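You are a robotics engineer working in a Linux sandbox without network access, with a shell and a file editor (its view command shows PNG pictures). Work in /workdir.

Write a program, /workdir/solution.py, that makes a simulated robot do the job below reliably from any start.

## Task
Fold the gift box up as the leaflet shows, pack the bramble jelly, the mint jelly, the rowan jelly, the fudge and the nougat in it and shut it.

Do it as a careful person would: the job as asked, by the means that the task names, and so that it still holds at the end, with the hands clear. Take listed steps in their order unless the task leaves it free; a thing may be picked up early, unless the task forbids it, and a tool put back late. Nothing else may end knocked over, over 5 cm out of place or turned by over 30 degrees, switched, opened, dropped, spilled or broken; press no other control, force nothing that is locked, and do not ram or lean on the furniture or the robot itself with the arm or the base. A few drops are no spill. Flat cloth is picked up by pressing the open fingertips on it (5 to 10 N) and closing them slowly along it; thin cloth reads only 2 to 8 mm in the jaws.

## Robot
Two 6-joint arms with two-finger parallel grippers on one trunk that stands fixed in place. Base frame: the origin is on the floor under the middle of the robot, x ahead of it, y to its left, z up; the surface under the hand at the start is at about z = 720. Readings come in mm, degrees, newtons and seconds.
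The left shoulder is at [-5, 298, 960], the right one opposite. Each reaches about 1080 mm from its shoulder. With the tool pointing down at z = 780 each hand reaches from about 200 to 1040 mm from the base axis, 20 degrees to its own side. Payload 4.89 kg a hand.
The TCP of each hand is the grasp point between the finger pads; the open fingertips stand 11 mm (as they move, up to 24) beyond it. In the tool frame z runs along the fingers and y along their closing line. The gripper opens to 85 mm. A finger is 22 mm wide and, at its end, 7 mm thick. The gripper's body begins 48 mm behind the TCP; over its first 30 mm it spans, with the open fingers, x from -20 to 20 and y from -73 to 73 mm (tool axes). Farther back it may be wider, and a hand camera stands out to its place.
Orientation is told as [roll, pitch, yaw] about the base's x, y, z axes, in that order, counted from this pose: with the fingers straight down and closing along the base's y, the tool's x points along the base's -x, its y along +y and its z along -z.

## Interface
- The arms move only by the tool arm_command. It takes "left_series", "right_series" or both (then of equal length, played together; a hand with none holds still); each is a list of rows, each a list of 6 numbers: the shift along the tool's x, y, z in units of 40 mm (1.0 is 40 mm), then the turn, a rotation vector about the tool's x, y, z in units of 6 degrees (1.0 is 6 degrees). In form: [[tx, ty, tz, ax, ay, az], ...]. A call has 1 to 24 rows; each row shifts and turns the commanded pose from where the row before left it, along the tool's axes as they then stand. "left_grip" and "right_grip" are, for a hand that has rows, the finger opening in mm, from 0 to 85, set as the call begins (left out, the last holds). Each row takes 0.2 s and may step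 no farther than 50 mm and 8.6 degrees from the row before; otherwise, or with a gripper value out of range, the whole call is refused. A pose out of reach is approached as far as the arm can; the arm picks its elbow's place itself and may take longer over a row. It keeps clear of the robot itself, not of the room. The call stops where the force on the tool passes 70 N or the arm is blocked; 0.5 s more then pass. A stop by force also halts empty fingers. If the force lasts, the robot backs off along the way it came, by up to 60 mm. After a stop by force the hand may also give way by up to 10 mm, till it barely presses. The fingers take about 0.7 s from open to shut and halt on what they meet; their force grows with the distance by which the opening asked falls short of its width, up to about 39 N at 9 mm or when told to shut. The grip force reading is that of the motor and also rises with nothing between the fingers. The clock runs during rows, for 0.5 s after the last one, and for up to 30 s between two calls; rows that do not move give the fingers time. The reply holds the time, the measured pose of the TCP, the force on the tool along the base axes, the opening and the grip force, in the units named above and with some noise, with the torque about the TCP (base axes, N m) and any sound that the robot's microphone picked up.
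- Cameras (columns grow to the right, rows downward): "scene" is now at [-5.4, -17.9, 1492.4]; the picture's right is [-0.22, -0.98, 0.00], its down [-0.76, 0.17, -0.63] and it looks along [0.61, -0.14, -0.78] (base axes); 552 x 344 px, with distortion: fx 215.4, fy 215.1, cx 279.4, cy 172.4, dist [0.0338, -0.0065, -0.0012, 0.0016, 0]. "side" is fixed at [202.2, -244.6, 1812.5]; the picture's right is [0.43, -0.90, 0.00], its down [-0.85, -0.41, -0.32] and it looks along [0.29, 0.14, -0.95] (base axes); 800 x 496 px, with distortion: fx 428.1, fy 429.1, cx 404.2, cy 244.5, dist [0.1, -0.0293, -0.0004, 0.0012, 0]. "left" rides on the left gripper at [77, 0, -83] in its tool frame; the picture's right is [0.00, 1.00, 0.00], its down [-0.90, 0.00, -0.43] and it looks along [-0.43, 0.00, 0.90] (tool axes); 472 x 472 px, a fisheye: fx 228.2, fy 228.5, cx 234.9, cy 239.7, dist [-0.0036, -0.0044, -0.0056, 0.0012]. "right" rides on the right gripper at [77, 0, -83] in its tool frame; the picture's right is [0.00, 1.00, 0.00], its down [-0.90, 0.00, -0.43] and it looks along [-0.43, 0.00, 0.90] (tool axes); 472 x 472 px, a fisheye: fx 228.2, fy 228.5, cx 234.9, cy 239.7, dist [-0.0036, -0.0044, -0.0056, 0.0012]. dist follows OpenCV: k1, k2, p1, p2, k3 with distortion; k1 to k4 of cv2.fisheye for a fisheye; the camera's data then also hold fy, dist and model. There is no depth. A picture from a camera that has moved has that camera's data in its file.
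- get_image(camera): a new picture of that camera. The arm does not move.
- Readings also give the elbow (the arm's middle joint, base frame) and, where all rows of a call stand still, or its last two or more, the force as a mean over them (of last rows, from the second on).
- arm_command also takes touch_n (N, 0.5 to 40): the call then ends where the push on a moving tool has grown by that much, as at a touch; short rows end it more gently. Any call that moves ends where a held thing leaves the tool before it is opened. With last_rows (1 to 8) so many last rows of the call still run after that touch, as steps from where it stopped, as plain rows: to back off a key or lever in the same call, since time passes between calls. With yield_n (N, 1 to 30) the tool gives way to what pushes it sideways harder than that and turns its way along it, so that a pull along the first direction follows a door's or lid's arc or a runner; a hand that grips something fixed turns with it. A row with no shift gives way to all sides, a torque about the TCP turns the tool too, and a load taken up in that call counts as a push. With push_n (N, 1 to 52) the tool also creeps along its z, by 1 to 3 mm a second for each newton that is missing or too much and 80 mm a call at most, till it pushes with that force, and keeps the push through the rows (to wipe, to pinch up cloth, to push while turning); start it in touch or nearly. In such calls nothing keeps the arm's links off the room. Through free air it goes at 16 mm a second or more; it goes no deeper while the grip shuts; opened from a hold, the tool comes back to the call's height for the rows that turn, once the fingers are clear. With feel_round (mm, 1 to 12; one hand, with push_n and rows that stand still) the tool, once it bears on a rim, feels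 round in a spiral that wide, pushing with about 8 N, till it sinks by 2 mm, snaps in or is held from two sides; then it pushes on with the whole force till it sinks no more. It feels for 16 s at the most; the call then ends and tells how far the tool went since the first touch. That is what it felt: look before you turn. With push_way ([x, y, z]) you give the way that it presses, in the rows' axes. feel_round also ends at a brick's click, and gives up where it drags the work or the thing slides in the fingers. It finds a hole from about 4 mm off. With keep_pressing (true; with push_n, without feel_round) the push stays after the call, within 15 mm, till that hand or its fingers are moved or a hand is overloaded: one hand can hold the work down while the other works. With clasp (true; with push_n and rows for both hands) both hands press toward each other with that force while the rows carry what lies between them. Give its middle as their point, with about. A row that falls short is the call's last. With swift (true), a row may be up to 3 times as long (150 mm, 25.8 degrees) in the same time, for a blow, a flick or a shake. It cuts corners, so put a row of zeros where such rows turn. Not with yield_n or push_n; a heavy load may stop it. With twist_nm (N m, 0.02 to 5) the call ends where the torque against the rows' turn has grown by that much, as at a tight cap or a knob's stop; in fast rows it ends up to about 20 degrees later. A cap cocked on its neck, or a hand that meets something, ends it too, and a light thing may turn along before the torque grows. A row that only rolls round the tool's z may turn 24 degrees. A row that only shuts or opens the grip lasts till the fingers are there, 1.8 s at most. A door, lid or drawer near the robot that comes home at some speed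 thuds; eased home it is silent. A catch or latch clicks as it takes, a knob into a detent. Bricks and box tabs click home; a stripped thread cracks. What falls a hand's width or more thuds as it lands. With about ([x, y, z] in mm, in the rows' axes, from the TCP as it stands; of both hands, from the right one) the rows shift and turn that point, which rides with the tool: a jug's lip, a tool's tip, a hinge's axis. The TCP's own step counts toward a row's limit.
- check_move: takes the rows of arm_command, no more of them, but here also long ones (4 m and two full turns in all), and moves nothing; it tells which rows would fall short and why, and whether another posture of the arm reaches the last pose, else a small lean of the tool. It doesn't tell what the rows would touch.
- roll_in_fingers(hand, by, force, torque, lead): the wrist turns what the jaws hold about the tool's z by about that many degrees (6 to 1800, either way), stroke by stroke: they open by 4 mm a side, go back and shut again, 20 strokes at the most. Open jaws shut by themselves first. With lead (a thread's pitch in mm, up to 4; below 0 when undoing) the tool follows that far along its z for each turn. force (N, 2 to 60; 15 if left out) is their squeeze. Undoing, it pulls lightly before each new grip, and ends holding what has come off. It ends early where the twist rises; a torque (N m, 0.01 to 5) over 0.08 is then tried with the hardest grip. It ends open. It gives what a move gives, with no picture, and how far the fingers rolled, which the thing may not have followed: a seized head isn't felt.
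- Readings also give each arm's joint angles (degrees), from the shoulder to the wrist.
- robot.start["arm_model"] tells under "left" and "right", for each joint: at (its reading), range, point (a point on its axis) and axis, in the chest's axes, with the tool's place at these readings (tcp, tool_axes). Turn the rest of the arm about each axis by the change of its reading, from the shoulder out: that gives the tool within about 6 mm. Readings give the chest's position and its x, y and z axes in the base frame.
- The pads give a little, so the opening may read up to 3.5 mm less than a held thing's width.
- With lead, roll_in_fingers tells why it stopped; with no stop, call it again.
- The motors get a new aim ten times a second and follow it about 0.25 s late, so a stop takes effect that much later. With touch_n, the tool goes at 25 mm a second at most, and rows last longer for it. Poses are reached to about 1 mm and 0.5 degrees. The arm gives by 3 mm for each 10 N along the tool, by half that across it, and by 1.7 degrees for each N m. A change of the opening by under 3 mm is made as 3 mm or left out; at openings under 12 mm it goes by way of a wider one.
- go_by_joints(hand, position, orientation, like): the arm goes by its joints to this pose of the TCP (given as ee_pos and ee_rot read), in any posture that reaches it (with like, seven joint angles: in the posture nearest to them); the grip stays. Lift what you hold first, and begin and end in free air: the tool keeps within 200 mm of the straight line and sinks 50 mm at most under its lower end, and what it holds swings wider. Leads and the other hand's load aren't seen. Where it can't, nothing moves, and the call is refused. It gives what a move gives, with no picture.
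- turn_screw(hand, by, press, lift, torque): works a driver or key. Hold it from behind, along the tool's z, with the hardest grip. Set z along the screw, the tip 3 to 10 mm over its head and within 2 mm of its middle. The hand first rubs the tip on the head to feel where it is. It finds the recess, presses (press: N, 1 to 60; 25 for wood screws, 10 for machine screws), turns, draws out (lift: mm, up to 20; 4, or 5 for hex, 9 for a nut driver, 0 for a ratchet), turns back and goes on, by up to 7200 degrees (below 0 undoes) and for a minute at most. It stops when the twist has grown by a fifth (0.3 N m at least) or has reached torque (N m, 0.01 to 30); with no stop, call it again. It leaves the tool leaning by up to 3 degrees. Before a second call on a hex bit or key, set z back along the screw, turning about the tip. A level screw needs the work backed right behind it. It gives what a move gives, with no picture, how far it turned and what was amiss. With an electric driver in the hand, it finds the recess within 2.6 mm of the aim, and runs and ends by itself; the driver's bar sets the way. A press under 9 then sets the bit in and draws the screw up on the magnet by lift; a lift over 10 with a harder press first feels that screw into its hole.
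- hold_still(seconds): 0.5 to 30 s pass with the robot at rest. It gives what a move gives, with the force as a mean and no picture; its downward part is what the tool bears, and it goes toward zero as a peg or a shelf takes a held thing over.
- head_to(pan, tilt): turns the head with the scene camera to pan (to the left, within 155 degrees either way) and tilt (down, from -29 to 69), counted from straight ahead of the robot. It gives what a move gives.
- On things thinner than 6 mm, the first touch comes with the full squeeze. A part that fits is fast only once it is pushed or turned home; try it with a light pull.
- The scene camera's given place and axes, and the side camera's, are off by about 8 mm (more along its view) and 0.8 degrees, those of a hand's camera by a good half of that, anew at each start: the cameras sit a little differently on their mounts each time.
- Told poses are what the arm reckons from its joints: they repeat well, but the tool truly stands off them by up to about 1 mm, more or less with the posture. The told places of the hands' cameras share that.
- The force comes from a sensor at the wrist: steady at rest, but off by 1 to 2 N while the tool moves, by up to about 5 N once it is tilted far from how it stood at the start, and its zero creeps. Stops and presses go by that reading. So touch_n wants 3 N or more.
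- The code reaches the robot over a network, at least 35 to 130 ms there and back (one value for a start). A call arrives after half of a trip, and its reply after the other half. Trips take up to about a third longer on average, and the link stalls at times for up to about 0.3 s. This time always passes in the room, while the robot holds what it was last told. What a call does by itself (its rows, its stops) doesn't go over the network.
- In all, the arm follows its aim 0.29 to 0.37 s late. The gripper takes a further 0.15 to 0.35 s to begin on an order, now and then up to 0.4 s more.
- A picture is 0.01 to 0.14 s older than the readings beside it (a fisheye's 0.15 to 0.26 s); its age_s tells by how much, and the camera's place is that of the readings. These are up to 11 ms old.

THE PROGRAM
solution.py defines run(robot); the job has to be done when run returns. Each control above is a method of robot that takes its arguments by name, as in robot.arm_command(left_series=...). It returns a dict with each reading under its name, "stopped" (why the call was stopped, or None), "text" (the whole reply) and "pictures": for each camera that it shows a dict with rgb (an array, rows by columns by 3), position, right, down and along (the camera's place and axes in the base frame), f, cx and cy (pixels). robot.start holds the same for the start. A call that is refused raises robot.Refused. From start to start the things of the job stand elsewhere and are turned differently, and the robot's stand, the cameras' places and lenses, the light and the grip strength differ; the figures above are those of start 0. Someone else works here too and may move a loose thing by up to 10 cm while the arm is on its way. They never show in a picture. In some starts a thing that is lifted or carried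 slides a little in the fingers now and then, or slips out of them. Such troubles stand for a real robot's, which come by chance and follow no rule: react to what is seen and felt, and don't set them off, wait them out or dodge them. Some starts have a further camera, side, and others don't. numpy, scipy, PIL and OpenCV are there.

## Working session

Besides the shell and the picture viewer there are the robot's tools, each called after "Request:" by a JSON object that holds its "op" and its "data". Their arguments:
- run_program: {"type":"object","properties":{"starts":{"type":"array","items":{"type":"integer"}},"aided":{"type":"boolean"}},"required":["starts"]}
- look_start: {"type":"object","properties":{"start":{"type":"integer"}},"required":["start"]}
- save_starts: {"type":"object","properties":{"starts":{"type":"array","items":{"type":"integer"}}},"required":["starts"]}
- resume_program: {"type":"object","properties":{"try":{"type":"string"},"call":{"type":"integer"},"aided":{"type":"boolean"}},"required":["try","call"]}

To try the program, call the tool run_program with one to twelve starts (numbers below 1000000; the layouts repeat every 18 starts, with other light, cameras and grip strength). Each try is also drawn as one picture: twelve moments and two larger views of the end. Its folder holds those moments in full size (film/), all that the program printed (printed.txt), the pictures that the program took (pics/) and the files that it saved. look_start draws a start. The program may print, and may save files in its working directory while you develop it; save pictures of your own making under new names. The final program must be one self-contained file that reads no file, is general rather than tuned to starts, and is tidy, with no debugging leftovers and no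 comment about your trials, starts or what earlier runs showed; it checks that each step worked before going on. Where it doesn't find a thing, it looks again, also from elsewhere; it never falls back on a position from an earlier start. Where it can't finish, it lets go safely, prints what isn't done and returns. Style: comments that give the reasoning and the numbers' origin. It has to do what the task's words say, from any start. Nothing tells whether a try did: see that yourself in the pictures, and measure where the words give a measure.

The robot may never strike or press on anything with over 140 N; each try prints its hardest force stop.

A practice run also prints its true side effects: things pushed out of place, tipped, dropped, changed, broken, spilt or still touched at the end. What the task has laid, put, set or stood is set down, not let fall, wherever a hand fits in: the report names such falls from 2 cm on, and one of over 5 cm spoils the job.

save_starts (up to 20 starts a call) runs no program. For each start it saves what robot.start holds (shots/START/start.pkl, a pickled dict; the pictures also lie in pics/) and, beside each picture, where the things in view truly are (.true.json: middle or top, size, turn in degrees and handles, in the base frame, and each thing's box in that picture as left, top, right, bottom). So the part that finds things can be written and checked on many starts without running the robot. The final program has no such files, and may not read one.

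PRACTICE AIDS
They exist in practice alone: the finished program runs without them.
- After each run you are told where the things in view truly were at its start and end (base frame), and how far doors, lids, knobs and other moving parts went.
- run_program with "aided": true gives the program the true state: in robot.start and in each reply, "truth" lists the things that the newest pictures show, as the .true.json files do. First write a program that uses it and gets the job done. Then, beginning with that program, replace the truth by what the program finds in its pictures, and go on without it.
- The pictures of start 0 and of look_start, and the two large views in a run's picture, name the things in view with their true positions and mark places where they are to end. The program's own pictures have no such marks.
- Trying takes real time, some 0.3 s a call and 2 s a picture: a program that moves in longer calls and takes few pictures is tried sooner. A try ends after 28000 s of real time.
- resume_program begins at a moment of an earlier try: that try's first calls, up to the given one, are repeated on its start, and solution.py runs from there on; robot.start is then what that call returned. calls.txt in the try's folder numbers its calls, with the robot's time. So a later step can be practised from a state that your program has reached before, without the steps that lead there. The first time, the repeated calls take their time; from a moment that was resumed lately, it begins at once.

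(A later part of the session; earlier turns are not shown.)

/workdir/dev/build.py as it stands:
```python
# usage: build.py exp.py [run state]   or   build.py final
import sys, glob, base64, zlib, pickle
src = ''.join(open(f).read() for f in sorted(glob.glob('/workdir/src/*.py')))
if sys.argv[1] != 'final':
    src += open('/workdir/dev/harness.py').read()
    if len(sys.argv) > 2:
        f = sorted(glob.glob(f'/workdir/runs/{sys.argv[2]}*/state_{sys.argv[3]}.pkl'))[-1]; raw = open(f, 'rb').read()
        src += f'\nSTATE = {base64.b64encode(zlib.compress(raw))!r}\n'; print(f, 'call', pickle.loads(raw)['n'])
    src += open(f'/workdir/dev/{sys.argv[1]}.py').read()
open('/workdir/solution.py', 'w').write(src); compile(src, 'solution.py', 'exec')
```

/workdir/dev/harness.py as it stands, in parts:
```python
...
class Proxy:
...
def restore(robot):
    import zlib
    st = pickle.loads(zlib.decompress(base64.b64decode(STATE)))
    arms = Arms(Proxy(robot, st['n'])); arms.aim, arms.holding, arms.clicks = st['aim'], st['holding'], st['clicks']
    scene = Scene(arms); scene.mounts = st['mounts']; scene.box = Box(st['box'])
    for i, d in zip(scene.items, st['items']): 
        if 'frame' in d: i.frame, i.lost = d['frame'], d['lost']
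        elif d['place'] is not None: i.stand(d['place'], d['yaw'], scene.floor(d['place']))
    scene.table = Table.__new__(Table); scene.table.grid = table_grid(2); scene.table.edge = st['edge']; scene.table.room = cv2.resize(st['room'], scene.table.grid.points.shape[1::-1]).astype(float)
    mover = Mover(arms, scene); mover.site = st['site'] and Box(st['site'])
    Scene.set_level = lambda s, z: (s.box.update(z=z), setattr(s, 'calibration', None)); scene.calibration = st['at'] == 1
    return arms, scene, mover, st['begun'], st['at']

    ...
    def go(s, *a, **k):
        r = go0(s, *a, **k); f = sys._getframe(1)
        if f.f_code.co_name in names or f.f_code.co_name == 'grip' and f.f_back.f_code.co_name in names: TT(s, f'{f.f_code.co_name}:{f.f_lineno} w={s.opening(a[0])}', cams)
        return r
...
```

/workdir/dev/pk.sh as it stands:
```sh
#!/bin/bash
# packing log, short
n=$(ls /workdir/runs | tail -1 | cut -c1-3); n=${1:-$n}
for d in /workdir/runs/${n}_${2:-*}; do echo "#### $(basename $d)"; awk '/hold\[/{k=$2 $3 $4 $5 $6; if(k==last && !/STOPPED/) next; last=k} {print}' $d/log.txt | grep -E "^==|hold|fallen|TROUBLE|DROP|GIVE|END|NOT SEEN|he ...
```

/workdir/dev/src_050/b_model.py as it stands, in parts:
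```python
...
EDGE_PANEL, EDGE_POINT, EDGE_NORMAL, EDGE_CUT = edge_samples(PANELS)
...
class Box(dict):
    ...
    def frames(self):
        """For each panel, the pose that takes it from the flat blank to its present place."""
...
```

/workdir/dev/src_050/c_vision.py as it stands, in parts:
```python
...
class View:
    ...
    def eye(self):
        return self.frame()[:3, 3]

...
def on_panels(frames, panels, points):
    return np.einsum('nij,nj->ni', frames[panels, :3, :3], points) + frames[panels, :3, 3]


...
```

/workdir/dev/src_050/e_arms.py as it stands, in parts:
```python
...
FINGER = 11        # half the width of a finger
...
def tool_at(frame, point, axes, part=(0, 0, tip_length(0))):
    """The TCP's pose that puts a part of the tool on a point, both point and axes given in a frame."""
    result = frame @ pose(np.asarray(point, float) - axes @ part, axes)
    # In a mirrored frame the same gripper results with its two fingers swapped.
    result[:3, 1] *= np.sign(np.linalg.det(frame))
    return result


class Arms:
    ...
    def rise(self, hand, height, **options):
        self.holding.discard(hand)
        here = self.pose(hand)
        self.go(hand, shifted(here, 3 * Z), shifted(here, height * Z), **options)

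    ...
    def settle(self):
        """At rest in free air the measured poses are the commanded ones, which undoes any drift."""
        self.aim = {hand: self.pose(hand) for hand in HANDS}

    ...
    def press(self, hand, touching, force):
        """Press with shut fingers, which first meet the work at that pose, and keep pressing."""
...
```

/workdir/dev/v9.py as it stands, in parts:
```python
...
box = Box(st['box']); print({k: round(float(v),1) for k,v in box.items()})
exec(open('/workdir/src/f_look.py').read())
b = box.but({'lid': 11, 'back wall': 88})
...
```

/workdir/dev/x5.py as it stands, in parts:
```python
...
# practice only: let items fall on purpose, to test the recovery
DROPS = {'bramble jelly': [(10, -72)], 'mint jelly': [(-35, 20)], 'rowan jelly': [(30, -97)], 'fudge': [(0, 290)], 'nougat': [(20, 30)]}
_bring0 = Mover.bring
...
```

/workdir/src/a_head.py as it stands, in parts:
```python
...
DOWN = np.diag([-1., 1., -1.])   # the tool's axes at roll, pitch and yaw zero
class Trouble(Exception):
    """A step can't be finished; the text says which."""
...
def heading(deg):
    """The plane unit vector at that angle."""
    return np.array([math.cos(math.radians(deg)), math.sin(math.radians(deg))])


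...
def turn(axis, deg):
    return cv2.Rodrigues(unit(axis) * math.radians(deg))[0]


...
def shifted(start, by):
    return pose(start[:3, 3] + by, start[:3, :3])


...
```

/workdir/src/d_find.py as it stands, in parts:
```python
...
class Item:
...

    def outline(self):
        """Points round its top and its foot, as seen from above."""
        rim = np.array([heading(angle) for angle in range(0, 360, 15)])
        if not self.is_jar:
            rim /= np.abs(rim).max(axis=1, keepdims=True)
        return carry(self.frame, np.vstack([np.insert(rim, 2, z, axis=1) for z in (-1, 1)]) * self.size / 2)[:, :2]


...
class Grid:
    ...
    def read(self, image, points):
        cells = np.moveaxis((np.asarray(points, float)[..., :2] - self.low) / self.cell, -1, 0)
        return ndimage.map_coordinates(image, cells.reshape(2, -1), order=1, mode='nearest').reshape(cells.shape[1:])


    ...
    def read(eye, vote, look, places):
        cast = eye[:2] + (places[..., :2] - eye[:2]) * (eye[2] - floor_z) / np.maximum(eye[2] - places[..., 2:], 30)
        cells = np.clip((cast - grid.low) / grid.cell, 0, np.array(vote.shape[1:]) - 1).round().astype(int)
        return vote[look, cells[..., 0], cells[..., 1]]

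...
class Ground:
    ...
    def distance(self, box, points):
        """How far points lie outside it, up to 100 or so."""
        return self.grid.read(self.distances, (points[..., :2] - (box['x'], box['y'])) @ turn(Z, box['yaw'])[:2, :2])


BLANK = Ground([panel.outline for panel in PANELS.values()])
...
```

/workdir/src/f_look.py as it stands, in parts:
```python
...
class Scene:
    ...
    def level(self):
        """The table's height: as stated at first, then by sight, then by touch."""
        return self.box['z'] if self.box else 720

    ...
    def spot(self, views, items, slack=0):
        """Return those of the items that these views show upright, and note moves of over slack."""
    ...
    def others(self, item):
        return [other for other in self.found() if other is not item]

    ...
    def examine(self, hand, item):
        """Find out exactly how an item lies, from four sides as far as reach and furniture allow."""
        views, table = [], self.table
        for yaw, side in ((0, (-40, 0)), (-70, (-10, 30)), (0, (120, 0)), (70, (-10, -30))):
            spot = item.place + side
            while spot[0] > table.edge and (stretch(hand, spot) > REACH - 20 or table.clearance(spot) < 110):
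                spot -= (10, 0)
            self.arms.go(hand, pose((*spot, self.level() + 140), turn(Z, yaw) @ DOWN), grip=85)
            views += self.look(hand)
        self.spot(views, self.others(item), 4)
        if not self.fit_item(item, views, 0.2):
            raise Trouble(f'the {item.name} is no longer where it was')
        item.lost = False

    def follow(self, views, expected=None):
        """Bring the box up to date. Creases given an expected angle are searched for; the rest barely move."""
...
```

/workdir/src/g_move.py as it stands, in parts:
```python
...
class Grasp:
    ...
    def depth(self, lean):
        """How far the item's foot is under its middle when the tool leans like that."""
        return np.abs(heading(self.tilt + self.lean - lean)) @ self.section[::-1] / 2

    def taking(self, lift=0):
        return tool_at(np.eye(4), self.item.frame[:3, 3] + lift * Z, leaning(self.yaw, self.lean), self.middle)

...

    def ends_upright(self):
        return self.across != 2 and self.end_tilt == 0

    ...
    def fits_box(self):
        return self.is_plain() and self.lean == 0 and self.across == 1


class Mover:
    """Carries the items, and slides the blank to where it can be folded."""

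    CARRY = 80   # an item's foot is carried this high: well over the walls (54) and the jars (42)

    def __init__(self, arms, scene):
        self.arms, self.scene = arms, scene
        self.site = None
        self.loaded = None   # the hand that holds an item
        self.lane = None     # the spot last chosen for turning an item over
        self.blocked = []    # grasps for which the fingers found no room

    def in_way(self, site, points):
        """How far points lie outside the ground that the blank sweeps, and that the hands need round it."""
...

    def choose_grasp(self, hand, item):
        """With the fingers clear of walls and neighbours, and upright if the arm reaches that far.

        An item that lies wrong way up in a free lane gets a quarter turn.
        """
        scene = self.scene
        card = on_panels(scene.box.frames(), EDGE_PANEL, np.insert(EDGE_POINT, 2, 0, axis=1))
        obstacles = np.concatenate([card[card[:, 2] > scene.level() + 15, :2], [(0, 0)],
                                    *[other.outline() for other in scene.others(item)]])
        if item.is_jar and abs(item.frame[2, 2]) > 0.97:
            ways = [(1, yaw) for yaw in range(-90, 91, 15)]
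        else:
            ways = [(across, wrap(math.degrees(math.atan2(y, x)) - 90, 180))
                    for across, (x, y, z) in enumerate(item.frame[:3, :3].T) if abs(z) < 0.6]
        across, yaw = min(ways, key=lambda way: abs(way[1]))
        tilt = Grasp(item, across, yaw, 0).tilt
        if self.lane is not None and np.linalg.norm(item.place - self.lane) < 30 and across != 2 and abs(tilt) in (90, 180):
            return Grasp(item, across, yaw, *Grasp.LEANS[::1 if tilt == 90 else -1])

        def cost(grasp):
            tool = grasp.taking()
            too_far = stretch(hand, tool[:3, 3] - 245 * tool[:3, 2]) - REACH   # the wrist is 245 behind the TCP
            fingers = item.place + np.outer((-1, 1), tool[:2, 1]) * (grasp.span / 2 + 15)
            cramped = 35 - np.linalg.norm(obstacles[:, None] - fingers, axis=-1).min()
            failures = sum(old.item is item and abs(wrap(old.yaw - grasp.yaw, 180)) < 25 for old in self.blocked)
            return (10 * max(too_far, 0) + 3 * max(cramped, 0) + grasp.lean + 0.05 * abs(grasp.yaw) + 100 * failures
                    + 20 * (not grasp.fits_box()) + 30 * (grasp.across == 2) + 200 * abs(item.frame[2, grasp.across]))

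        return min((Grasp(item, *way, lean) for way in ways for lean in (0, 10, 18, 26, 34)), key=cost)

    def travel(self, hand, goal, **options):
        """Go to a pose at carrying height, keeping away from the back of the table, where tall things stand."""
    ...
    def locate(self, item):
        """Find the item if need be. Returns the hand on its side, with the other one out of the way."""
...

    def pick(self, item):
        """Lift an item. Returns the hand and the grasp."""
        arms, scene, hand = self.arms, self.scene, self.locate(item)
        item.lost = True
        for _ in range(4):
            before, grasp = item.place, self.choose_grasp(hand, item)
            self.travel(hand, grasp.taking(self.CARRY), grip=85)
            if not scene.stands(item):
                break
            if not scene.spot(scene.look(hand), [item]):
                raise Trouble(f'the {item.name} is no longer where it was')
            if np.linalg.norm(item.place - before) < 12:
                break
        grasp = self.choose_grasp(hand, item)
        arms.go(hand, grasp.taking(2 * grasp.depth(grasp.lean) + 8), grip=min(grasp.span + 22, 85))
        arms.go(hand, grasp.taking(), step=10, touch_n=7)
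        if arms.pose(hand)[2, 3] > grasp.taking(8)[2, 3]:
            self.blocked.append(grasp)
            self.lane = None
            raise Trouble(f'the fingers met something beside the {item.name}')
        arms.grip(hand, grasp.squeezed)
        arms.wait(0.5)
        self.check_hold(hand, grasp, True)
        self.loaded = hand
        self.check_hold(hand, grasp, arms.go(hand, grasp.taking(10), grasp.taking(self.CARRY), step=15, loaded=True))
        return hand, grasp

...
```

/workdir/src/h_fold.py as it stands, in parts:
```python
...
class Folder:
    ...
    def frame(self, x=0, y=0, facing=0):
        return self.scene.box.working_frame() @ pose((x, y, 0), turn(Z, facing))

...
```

```bash
cd /workdir && python3 - <<'E'
import sys; sys.path.insert(0,'dev'); from ed import sub, cut
sub('src/g_move.py', '''    def ends_upright(self):
''', '''    def room(self, obstacles):
        """The free width beside the item, on the side where a finger has less of it."""
        beside, along = ((obstacles - self.place) @ turn(Z, self.yaw)[:2, :2]).T
        return np.abs(along[np.abs(beside) < FINGER + 5]).min(initial=99) - self.span / 2

    def ends_upright(self):
''')
sub('src/g_move.py', '''    CARRY = 80   # an item's foot is carried this high: well over the walls (54) and the jars (42)
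''', '''    CARRY = 80   # an item's foot is carried this high: well over the walls (54) and the jars (42)
    ROOM = 17    # the least room for a finger: its own 7, the card's 3, and some play to either side
''')
cut('src/g_move.py', '    def choose_grasp(self', '        if item.is_jar and abs(item.frame[2, 2])', '''    def obstacles(self, item):
        """Points, as seen from above, on the card that stands up and round the other items."""
        scene = self.scene
        card = on_panels(scene.box.frames(), EDGE_PANEL, np.insert(EDGE_POINT, 2, 0, axis=1))
        return np.concatenate([card[card[:, 2] > scene.level() + 15, :2], [(0, 0)],
                               *[other.outline() for other in scene.others(item)]])

    def choose_grasp(self, hand, item):
        """With the fingers clear of walls and neighbours, and upright if the arm reaches that far.

        An item that lies wrong way up in a free lane gets a quarter turn.
        """
        obstacles = self.obstacles(item)
''')
sub('src/g_move.py', '''            return (10 * max(too_far, 0) + 3 * max(cramped, 0) + grasp.lean + 0.05 * abs(grasp.yaw) + 100 * failures
                    + 20 * (not grasp.fits_box()) + 30 * (grasp.across == 2) + 200 * abs(item.frame[2, grasp.across]))
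''', '''            return (10 * max(too_far, 0) + 3 * max(cramped, 0) + 500 * (grasp.room(obstacles) < self.ROOM)
                    + grasp.lean + 0.05 * abs(grasp.yaw) + 100 * failures + 20 * (not grasp.fits_box())
                    + 30 * (grasp.across == 2) + 200 * abs(item.frame[2, grasp.across]))
''')
sub('src/g_move.py', '''    def pick(self, item):
        """Lift an item. Returns the hand and the grasp."""
        arms, scene, hand = self.arms, self.scene, self.locate(item)
        item.lost = True
''', '''    def clear_fingers(self, hand, item):
        """Drag a cornered item into the open under the shut fingertips, or the jaws would take a wall with it."""
        arms = self.arms
        for _ in range(4):
            obstacles = self.obstacles(item)
            if self.choose_grasp(hand, item).room(obstacles) >= self.ROOM:
                return
            shift = max((24 * heading(angle) for angle in range(0, 360, 15)),
                        key=lambda by: np.linalg.norm(obstacles[:, None] - item.outline() - 0.7 * by, axis=-1).min())
            top = item.frame[2, 3] + item.size[np.argmax(np.abs(item.frame[2, :3]))] / 2
            # A jar that rolls goes half as far as the finger, which therefore starts behind its crest.
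            touching = tool_at(np.eye(4), (*(item.place - shift / 4), top), DOWN)
            item.lost = True
            self.travel(hand, shifted(touching, 70 * Z), grip=0)
            arms.press(hand, touching, 6)
            arms.go(hand, shifted(arms.aim[hand], (*shift, 0)), step=3)
            arms.rise(hand, 80)
            self.scene.examine(hand, item)
        raise Trouble(f'the fingers have no room beside the {item.name}')

    def pick(self, item):
        """Lift an item. Returns the hand and the grasp."""
        arms, scene, hand = self.arms, self.scene, self.locate(item)
        self.clear_fingers(hand, item)
        item.lost = True
''')
sub('src/g_move.py', '''        arms.go(hand, grasp.taking(2 * grasp.depth(grasp.lean) + 8), grip=min(grasp.span + 22, 85))
''', '''        play = np.clip(grasp.room(self.obstacles(item)) - 12, 5, 11)
        arms.go(hand, grasp.taking(2 * grasp.depth(grasp.lean) + 8), grip=min(grasp.span + 2 * play, 85))
''')
sub('src/f_look.py', '''        self.spot(views, self.others(item), 4)
''', '''        if BLANK.distance(self.box, item.place) < 20:
            with suppress(Trouble):   # these views needn't show enough of the box
                self.follow(views)
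        self.spot(views, self.others(item), 4)
''')
# dev: resume between checkpoints
sub('dev/build.py', "    src += open(f'/workdir/dev/{sys.argv[1]}.py').read()", "    src += f'\\nCALL = {sys.argv[4] if len(sys.argv) > 4 else None}\\n'\n    src += open(f'/workdir/dev/{sys.argv[1]}.py').read()")
sub('dev/harness.py', "    return arms, scene, mover, st['begun'], st['at']", "    if CALL:\n        arms.robot.n = CALL; arms.settle()\n        if 8 <= st['at'] <= 12: scene.items[st['at'] - 8].lost = True\n    return arms, scene, mover, st['begun'], st['at']")
sub('dev/x5.py', "'mint jelly': [(-35, 20)]", "'mint jelly': [(-35, 20)] * (not CALL)")
E
sed -n 515,519p runs/054_start6/calls.txt; python3 dev/build.py x5 054_start6 9 518
```

```text
515 927.1 s hold_still
516 927.2 s get_image
517 927.3 s get_image
518 929.1 s arm_command
519 930.0 s arm_command
/workdir/runs/054_start6/state_9.pkl call 500
```

```bash
cd /workdir && python3 dev/build.py x5 054_start6 9 519
```

```text
/workdir/runs/054_start6/state_9.pkl call 500
```

Request:
{"op": "resume_program", "data": {"try": "054_start6", "call": 519, "aided": true}}

```text
start 6: the program ran to its end; ended at 1855 s after 582 calls; force stops 0; side effects: none; picture: runs/055_start6/film.png
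truly, at the start (base frame, mm): gift box middle [799.0, -60.0, 721.0], turned -8.0 degrees; bramble jelly middle [639.0, -256.0, 741.0], turned 76.0 degrees; gift box inside top [800.0, -58.0, 723.0], turned -8.0 degrees; mint jelly middle [701.0, -352.0, 741.0], turned -115.0 degrees; rowan jelly middle [740.0, -453.0, 741.0], turned -149.0 degrees; fudge middle [775.0, 403.0, 732.0], turned -109.0 degrees; nougat middle [899.0, 429.0, 732.0], turned 29.0 degrees; gift box inner wall middle [774.0, -228.0, 721.0], turned to -0.0 degrees (shut 90.0, open 0.0); gift box wall top middle [779.0, -200.0, 721.0], turned to -0.0 degrees (shut 90.0, open 0.0); gift box left front ear middle [662.0, -153.0, 721.0], turned to -0.0 degrees (shut 90.0, open 0.0); gift box left lid wing middle [721.0, 177.0, 721.0], turned to 0.0 degrees (shut 90.0, open 0.0); gift box front wall middle [783.0, -171.0, 721.0], turned to -0.0 degrees (shut 90.0, open 0.0); gift box lid flap middle [847.0, 258.0, 721.0], turned to 0.0 degrees (shut 90.0, open 0.0); gift box lid middle [832.0, 157.0, 721.0], turned to 0.0 degrees (shut 90.0, open 0.0); gift box left back ear middle [695.0, 68.0, 721.0], turned to 0.0 degrees (shut 90.0, open 0.0); gift box right front ear middle [903.0, -189.0, 721.0], turned to -0.0 degrees (shut 90.0, open 0.0)
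truly, at the end (base frame, mm): gift box middle [740.0, -106.0, 721.0], turned -1.0 degrees; bramble jelly middle [688.0, -66.0, 744.0], turned -17.0 degrees; gift box inside top [740.0, -104.0, 723.0], turned -1.0 degrees; mint jelly middle [743.0, -69.0, 744.0], turned 13.0 degrees; nougat middle [772.0, -136.0, 735.0], turned 89.0 degrees; gift box wall top middle [738.0, -190.0, 772.0], turned to 93.3 degrees (shut 90.0, open 0.0); gift box left lid wing middle [649.0, -100.0, 753.0], turned to 90.8 degrees (shut 90.0, open 0.0); gift box left side middle [644.0, -104.0, 747.0], turned to 89.7 degrees (shut 90.0, open 0.0); gift box right back ear middle [811.0, -24.0, 747.0], turned to 89.4 degrees (shut 90.0, open 0.0); gift box back wall middle [743.0, -18.0, 747.0], turned to 87.5 degrees (shut 90.0, open 0.0); gift box lid flap middle [738.0, -181.0, 752.0], turned to 87.3 degrees (shut 90.0, open 0.0); gift box front wall middle [738.0, -193.0, 747.0], turned to 89.5 degrees (shut 90.0, open 0.0); gift box inner wall middle [738.0, -186.0, 747.0], turned to 85.9 degrees (shut 90.0, open 0.0); gift box lid middle [741.0, -99.0, 773.0], turned to 92.4 degrees (shut 90.0, open 0.0); gift box left back ear middle [675.0, -21.0, 747.0], turned to 89.4 degrees (shut 90.0, open 0.0); gift box right lid wing middle [832.0, -105.0, 753.0], turned to 90.9 degrees (shut 90.0, open 0.0)
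truly, parts that move: gift box inner wall turns from 90 (shut) to 0 (open) degrees: -0 at the start, -0 to 85.9 on the way, 85.9 at the end; gift box wall top turns from 90 (shut) to 0 (open) degrees: -0 at the start, -0 to 93.5 on the way, 93.3 at the end; gift box left front ear turns from 90 (shut) to 0 (open) degrees: -0 at the start, -0 to 90.8 on the way, 89.6 at the end; gift box left lid wing turns from 90 (shut) to 0 (open) degrees: 0 at the start, 0 to 90.8 on the way, 90.8 at the end; gift box front wall turns from 90 (shut) to 0 (open) degrees: -0 at the start, -0 to 90.5 on the way, 89.5 at the end; gift box lid flap turns from 90 (shut) to 0 (open) degrees: 0 at the start, 0 to 97.1 on the way, 87.3 at the end; gift box lid turns from 90 (shut) to 0 (open) degrees: 0 at the start, -2.6 to 92.4 on the way, 92.4 at the end; gift box left back ear turns from 90 (shut) to 0 (open) degrees: 0 at the start, 0 to 89.4 on the way, 89.4 at the end
```

```bash
cd /workdir; W=200 dev/pk.sh
```

```text
#### 055_start6
== 9 pack the mint jelly: call 519 t=0
 fallen[542] min q=0.77 at [ 798. -128. 742.4] top [-0. -0. -1.] x [-0.5 -0.8 0. ] | truth [798.0, -127.0, 744.0] 180
 hold[550] min a1 y15 l0>0 t-180 w=42.4 g=32.9 z=754.1
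 fallen[571] min q=0.44 at [ 705.1 -562.9 741.4] top [-0. -0. -1.] x [-0.9 -0.5 0. ] | truth [707.0, -563.0, 741.0] 180
 hold[579] min a1 y0 l35>-55 t-180 w=42.0 g=32.7 z=749.2
 fallen[600] min q=0.55 at [ 707.8 -559.2 741.4] top [-1. 0. 0.] x [-0. 0. -1.] | truth [709.0, -559.0, 742.0] 90
 hold[608] min a1 y-1 l35>-55 t-90 w=42.4 g=32.7 z=749.7
 fallen[629] min q=0.59 at [ 707.1 -561. 739. ] top [-0. -0. 1.] x [-0.6 0.8 -0. ] | truth [708.0, -561.0, 741.0] 0
 hold[639] min a1 y0 l0>0 t0 w=41.6 g=32.1 z=758.8
== 10 pack the rowan jelly: call 653 t=1142
 hold[663] row a1 y0 l0>0 t0 w=42.8 g=33.2 z=757.9
 DROP rowan jelly (30, -97)
 hold[668] row a1 y0 l0>0 t0 w=85.2 g=0.0 z=837.9 STOPPED
TROUBLE pack the rowan jelly : the rowan jelly is not in the fingers ['pack:1320', '_bring:1953', '_ch:1870', 'check_hold:1232']
 fallen[682] row q=0.40 at [ 614.1 -215.3 740.9] top [ 0.1 -1. -0. ] x [-0. 0. -1.] | truth [616.0, -215.0, 742.0] 90
 fallen[695] row q=0.61 at [ 612.4 -215. 740.9] top [ 0.1 -1. 0. ] x [ 0. 0. -1.] | truth [616.0, -215.0, 742.0] 90
 hold[703] row a1 y-86 l0>0 t90 w=42.4 g=31.9 z=751.3
 fallen[724] row q=0.66 at [ 644.9 -400.6 740.4] top [ 1. -0. -0.] x [-0. 0. -1.] | truth [646.0, -400.0, 742.0] 90
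 hold[732] row a1 y-3 l-55>35 t90 w=42.4 g=32.8 z=746.4
 fallen[753] row q=0.76 at [ 642. -401. 739.3] top [ 0. -0. 1.] x [-0.7 0.8 0. ] | truth [643.0, -400.0, 741.0] 0
 hold[763] row a1 y0 l0>0 t0 w=42.0 g=33.0 z=758.2
== 11 pack the fudge: call 777 t=1339
 hold[787] fud a1 y71 l0>0 t0 w=40.8 g=9.0 z=747.0
 DROP fudge (0, 290)
 hold[792] fud a1 y71 l0>0 t0 w=85.2 g=0.0 z=826.5 STOPPED
TROUBLE pack the fudge : the fudge is not in the fingers ['pack:1320', '_bring:1953', '_ch:1870', 'check_hold:1232']
 fallen[806] fud q=0.79 at [741.5 186.9 755.9] top [-0.1 -0.7 0.7] x [0. 0.7 0.7] | truth [742.0, 188.0, 757.0] 47
 fallen[819] fud q=0.81 at [740.5 188.1 754.1] top [ 0. -0.7 0.7] x [0. 0.7 0.7] | truth [742.0, 188.0, 757.0] 47
 hold[827] fud a1 y90 l0>-46 t-46 w=41.2 g=8.9 z=771.0
TROUBLE pack the fudge : the fudge is not in the fingers ['pack:1315', 'take:1289', 'park:1281', 'set_down:1247', '_ch:1870', 'check_hold:1232']
 fallen[853] fud q=0.65 at [709.4 552.6 732.5] top [-0. 0. 1.] x [ 1. 0. -0.] | truth [710.0, 552.0, 732.0] 0
 hold[863] fud a1 y0 l0>0 t0 w=40.8 g=8.4 z=747.1
== 12 pack the nougat: call 881 t=1493
 hold[891] nou a1 y30 l0>0 t0 w=40.8 g=8.9 z=745.1
 DROP nougat (20, 30)
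 hold[896] nou a1 y30 l0>0 t0 w=85.2 g=0.0 z=827.1 STOPPED
TROUBLE pack the nougat : the nougat is not in the fingers ['pack:1320', '_bring:1953', '_ch:1870', 'check_hold:1232']
 fallen[919] nou q=0.82 at [766.9 -66.9 774.2] top [ 0. -0. 1.] x [-0.4 -0.9 -0. ] | truth [769.0, -68.0, 777.0] 0
 fallen[940] nou q=0.85 at [747.6 -79.1 774.3] top [-0. -0. 1.] x [-0.5 -0.9 -0. ] | truth [749.0, -79.0, 777.0] 0
 fallen[958] nou q=0.87 at [768.7 -67.2 774.9] top [0. 0. 1.] x [ 0.4 0.9 -0. ] | truth [770.0, -67.0, 777.0] 0
 fallen[976] nou q=0.81 at [ 771.5 -101.2 753.5] top [-0.3 -0.7 0.7] x [-0.3 -0.6 -0.8] | truth [773.0, -101.0, 757.0] 50
 fallen[996] nou q=0.80 at [ 765.1 -112.3 734.2] top [-0. -0. 1.] x [ 0.6 0.8 -0. ] | truth [768.0, -113.0, 735.0] 0
TROUBLE pack the nougat : the fingers have no room beside the nougat ['pack:1315', 'take:1286', 'pick:1203', 'clear_fingers:1198']
 fallen[1021] nou q=0.81 at [ 772. -135.4 733.4] top [0. 0. 1.] x [ 0.6 0.8 -0. ] | truth [774.0, -135.0, 735.0] 0
 hold[1029] nou a1 y54 l0>0 t0 w=40.8 g=9.1 z=751.2
== 13 check the contents: call 1047 t=1753
== 14 shut the lid: call 1052 t=1759
[1065] t=1776 shut_lid:1764>stand_lid_up:1733>hold:1429 0.59 box 738.8 -103.5 719.4 -1.9 (err -1.2 0.5 0.1) FL=70
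 TT[1101] END LS=89.7 LFE=89.6 RBE=89.4 FW=89.5 WT=93.3 IW=85.9 BW=87.5 LID=92.4 LW=90.8 FL=87.3 lF[ 0.4 0.7 -1. ] rF[-0.5 1.7 -0.6]
```

```bash
cd /workdir && grep -B6 -A1 "TROUBLE pack the fudge.*set_down" runs/055_start6/log.txt | cut -c1-200; python3 - <<'E'
import sys; sys.path.insert(0,'dev'); from ed import sub, cut
cut('src/g_move.py', '    def obstacles(self', '    def choose_grasp(self', '''    def obstacles(self, item):
        """Points, as seen from above, on the card and round the other items that rise well over its foot."""
        scene, low = self.scene, item.frame[2, 3] - item.half_height() + 12
        card = on_panels(scene.box.frames(), EDGE_PANEL, np.insert(EDGE_POINT, 2, 0, axis=1))
        others = [other.outline() for other in scene.others(item) if other.frame[2, 3] + other.half_height() > low]
        return np.concatenate([card[card[:, 2] > low, :2], [(0, 0)], *others])

''')
sub('src/g_move.py', '''            top = item.frame[2, 3] + item.size[np.argmax(np.abs(item.frame[2, :3]))] / 2
''', '')
sub('src/g_move.py', "(*(item.place - shift / 4), top), DOWN)", "(*(item.place - shift / 4), item.frame[2, 3] + item.half_height()), DOWN)")
sub('src/d_find.py', '''    def outline(self):
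''', '''    def half_height(self):
        return self.size[np.argmax(np.abs(self.frame[2, :3]))] / 2

    def outline(self):
''')
E
python3 dev/build.py x1
```

```text
   fallen[819] >fit_item:919>find_fallen:1887 fud q=0.81 at [740.5 188.1 754.1] top [ 0.  -0.7  0.7] x [0.  0.7 0.7] | truth [742.0, 188.0, 757.0] 47
   hold[827] fud a1 y90 l0>-46 t-46 w=41.2 g=8.9 z=771.0 F[0.1 1.  0.2]
   hold[828] fud a1 y90 l0>-46 t-46 w=41.2 g=8.3 z=850.3 F[-0.1  1.  -2.1]
   hold[829] fud a1 y90 l0>-46 t-46 w=41.2 g=7.6 z=827.6 F[ 0.1  1.4 -1. ]
   [830] pack:1315>take:1289>park:1281>set_down:1245 stopped in row 6 (left hand): the held thing left the tool
   hold[830] fud a1 y90 l0>-46 t-46 w=38.0 g=0.1 z=802.9 F[ 0.   1.6 -0.2]
TROUBLE pack the fudge : the fudge is not in the fingers ['pack:1315', 'take:1289', 'park:1281', 'set_down:1247', '_ch:1870', 'check_hold:1232']
   TT[832]  LS=89.6 RS=89.6 FW=89.5 WT=93.4 IW=85.8 LW=90.8 FL=71.4 lF[ 0.   1.6 -0.2] rF[ 0.6  0.3 -0.1]
```

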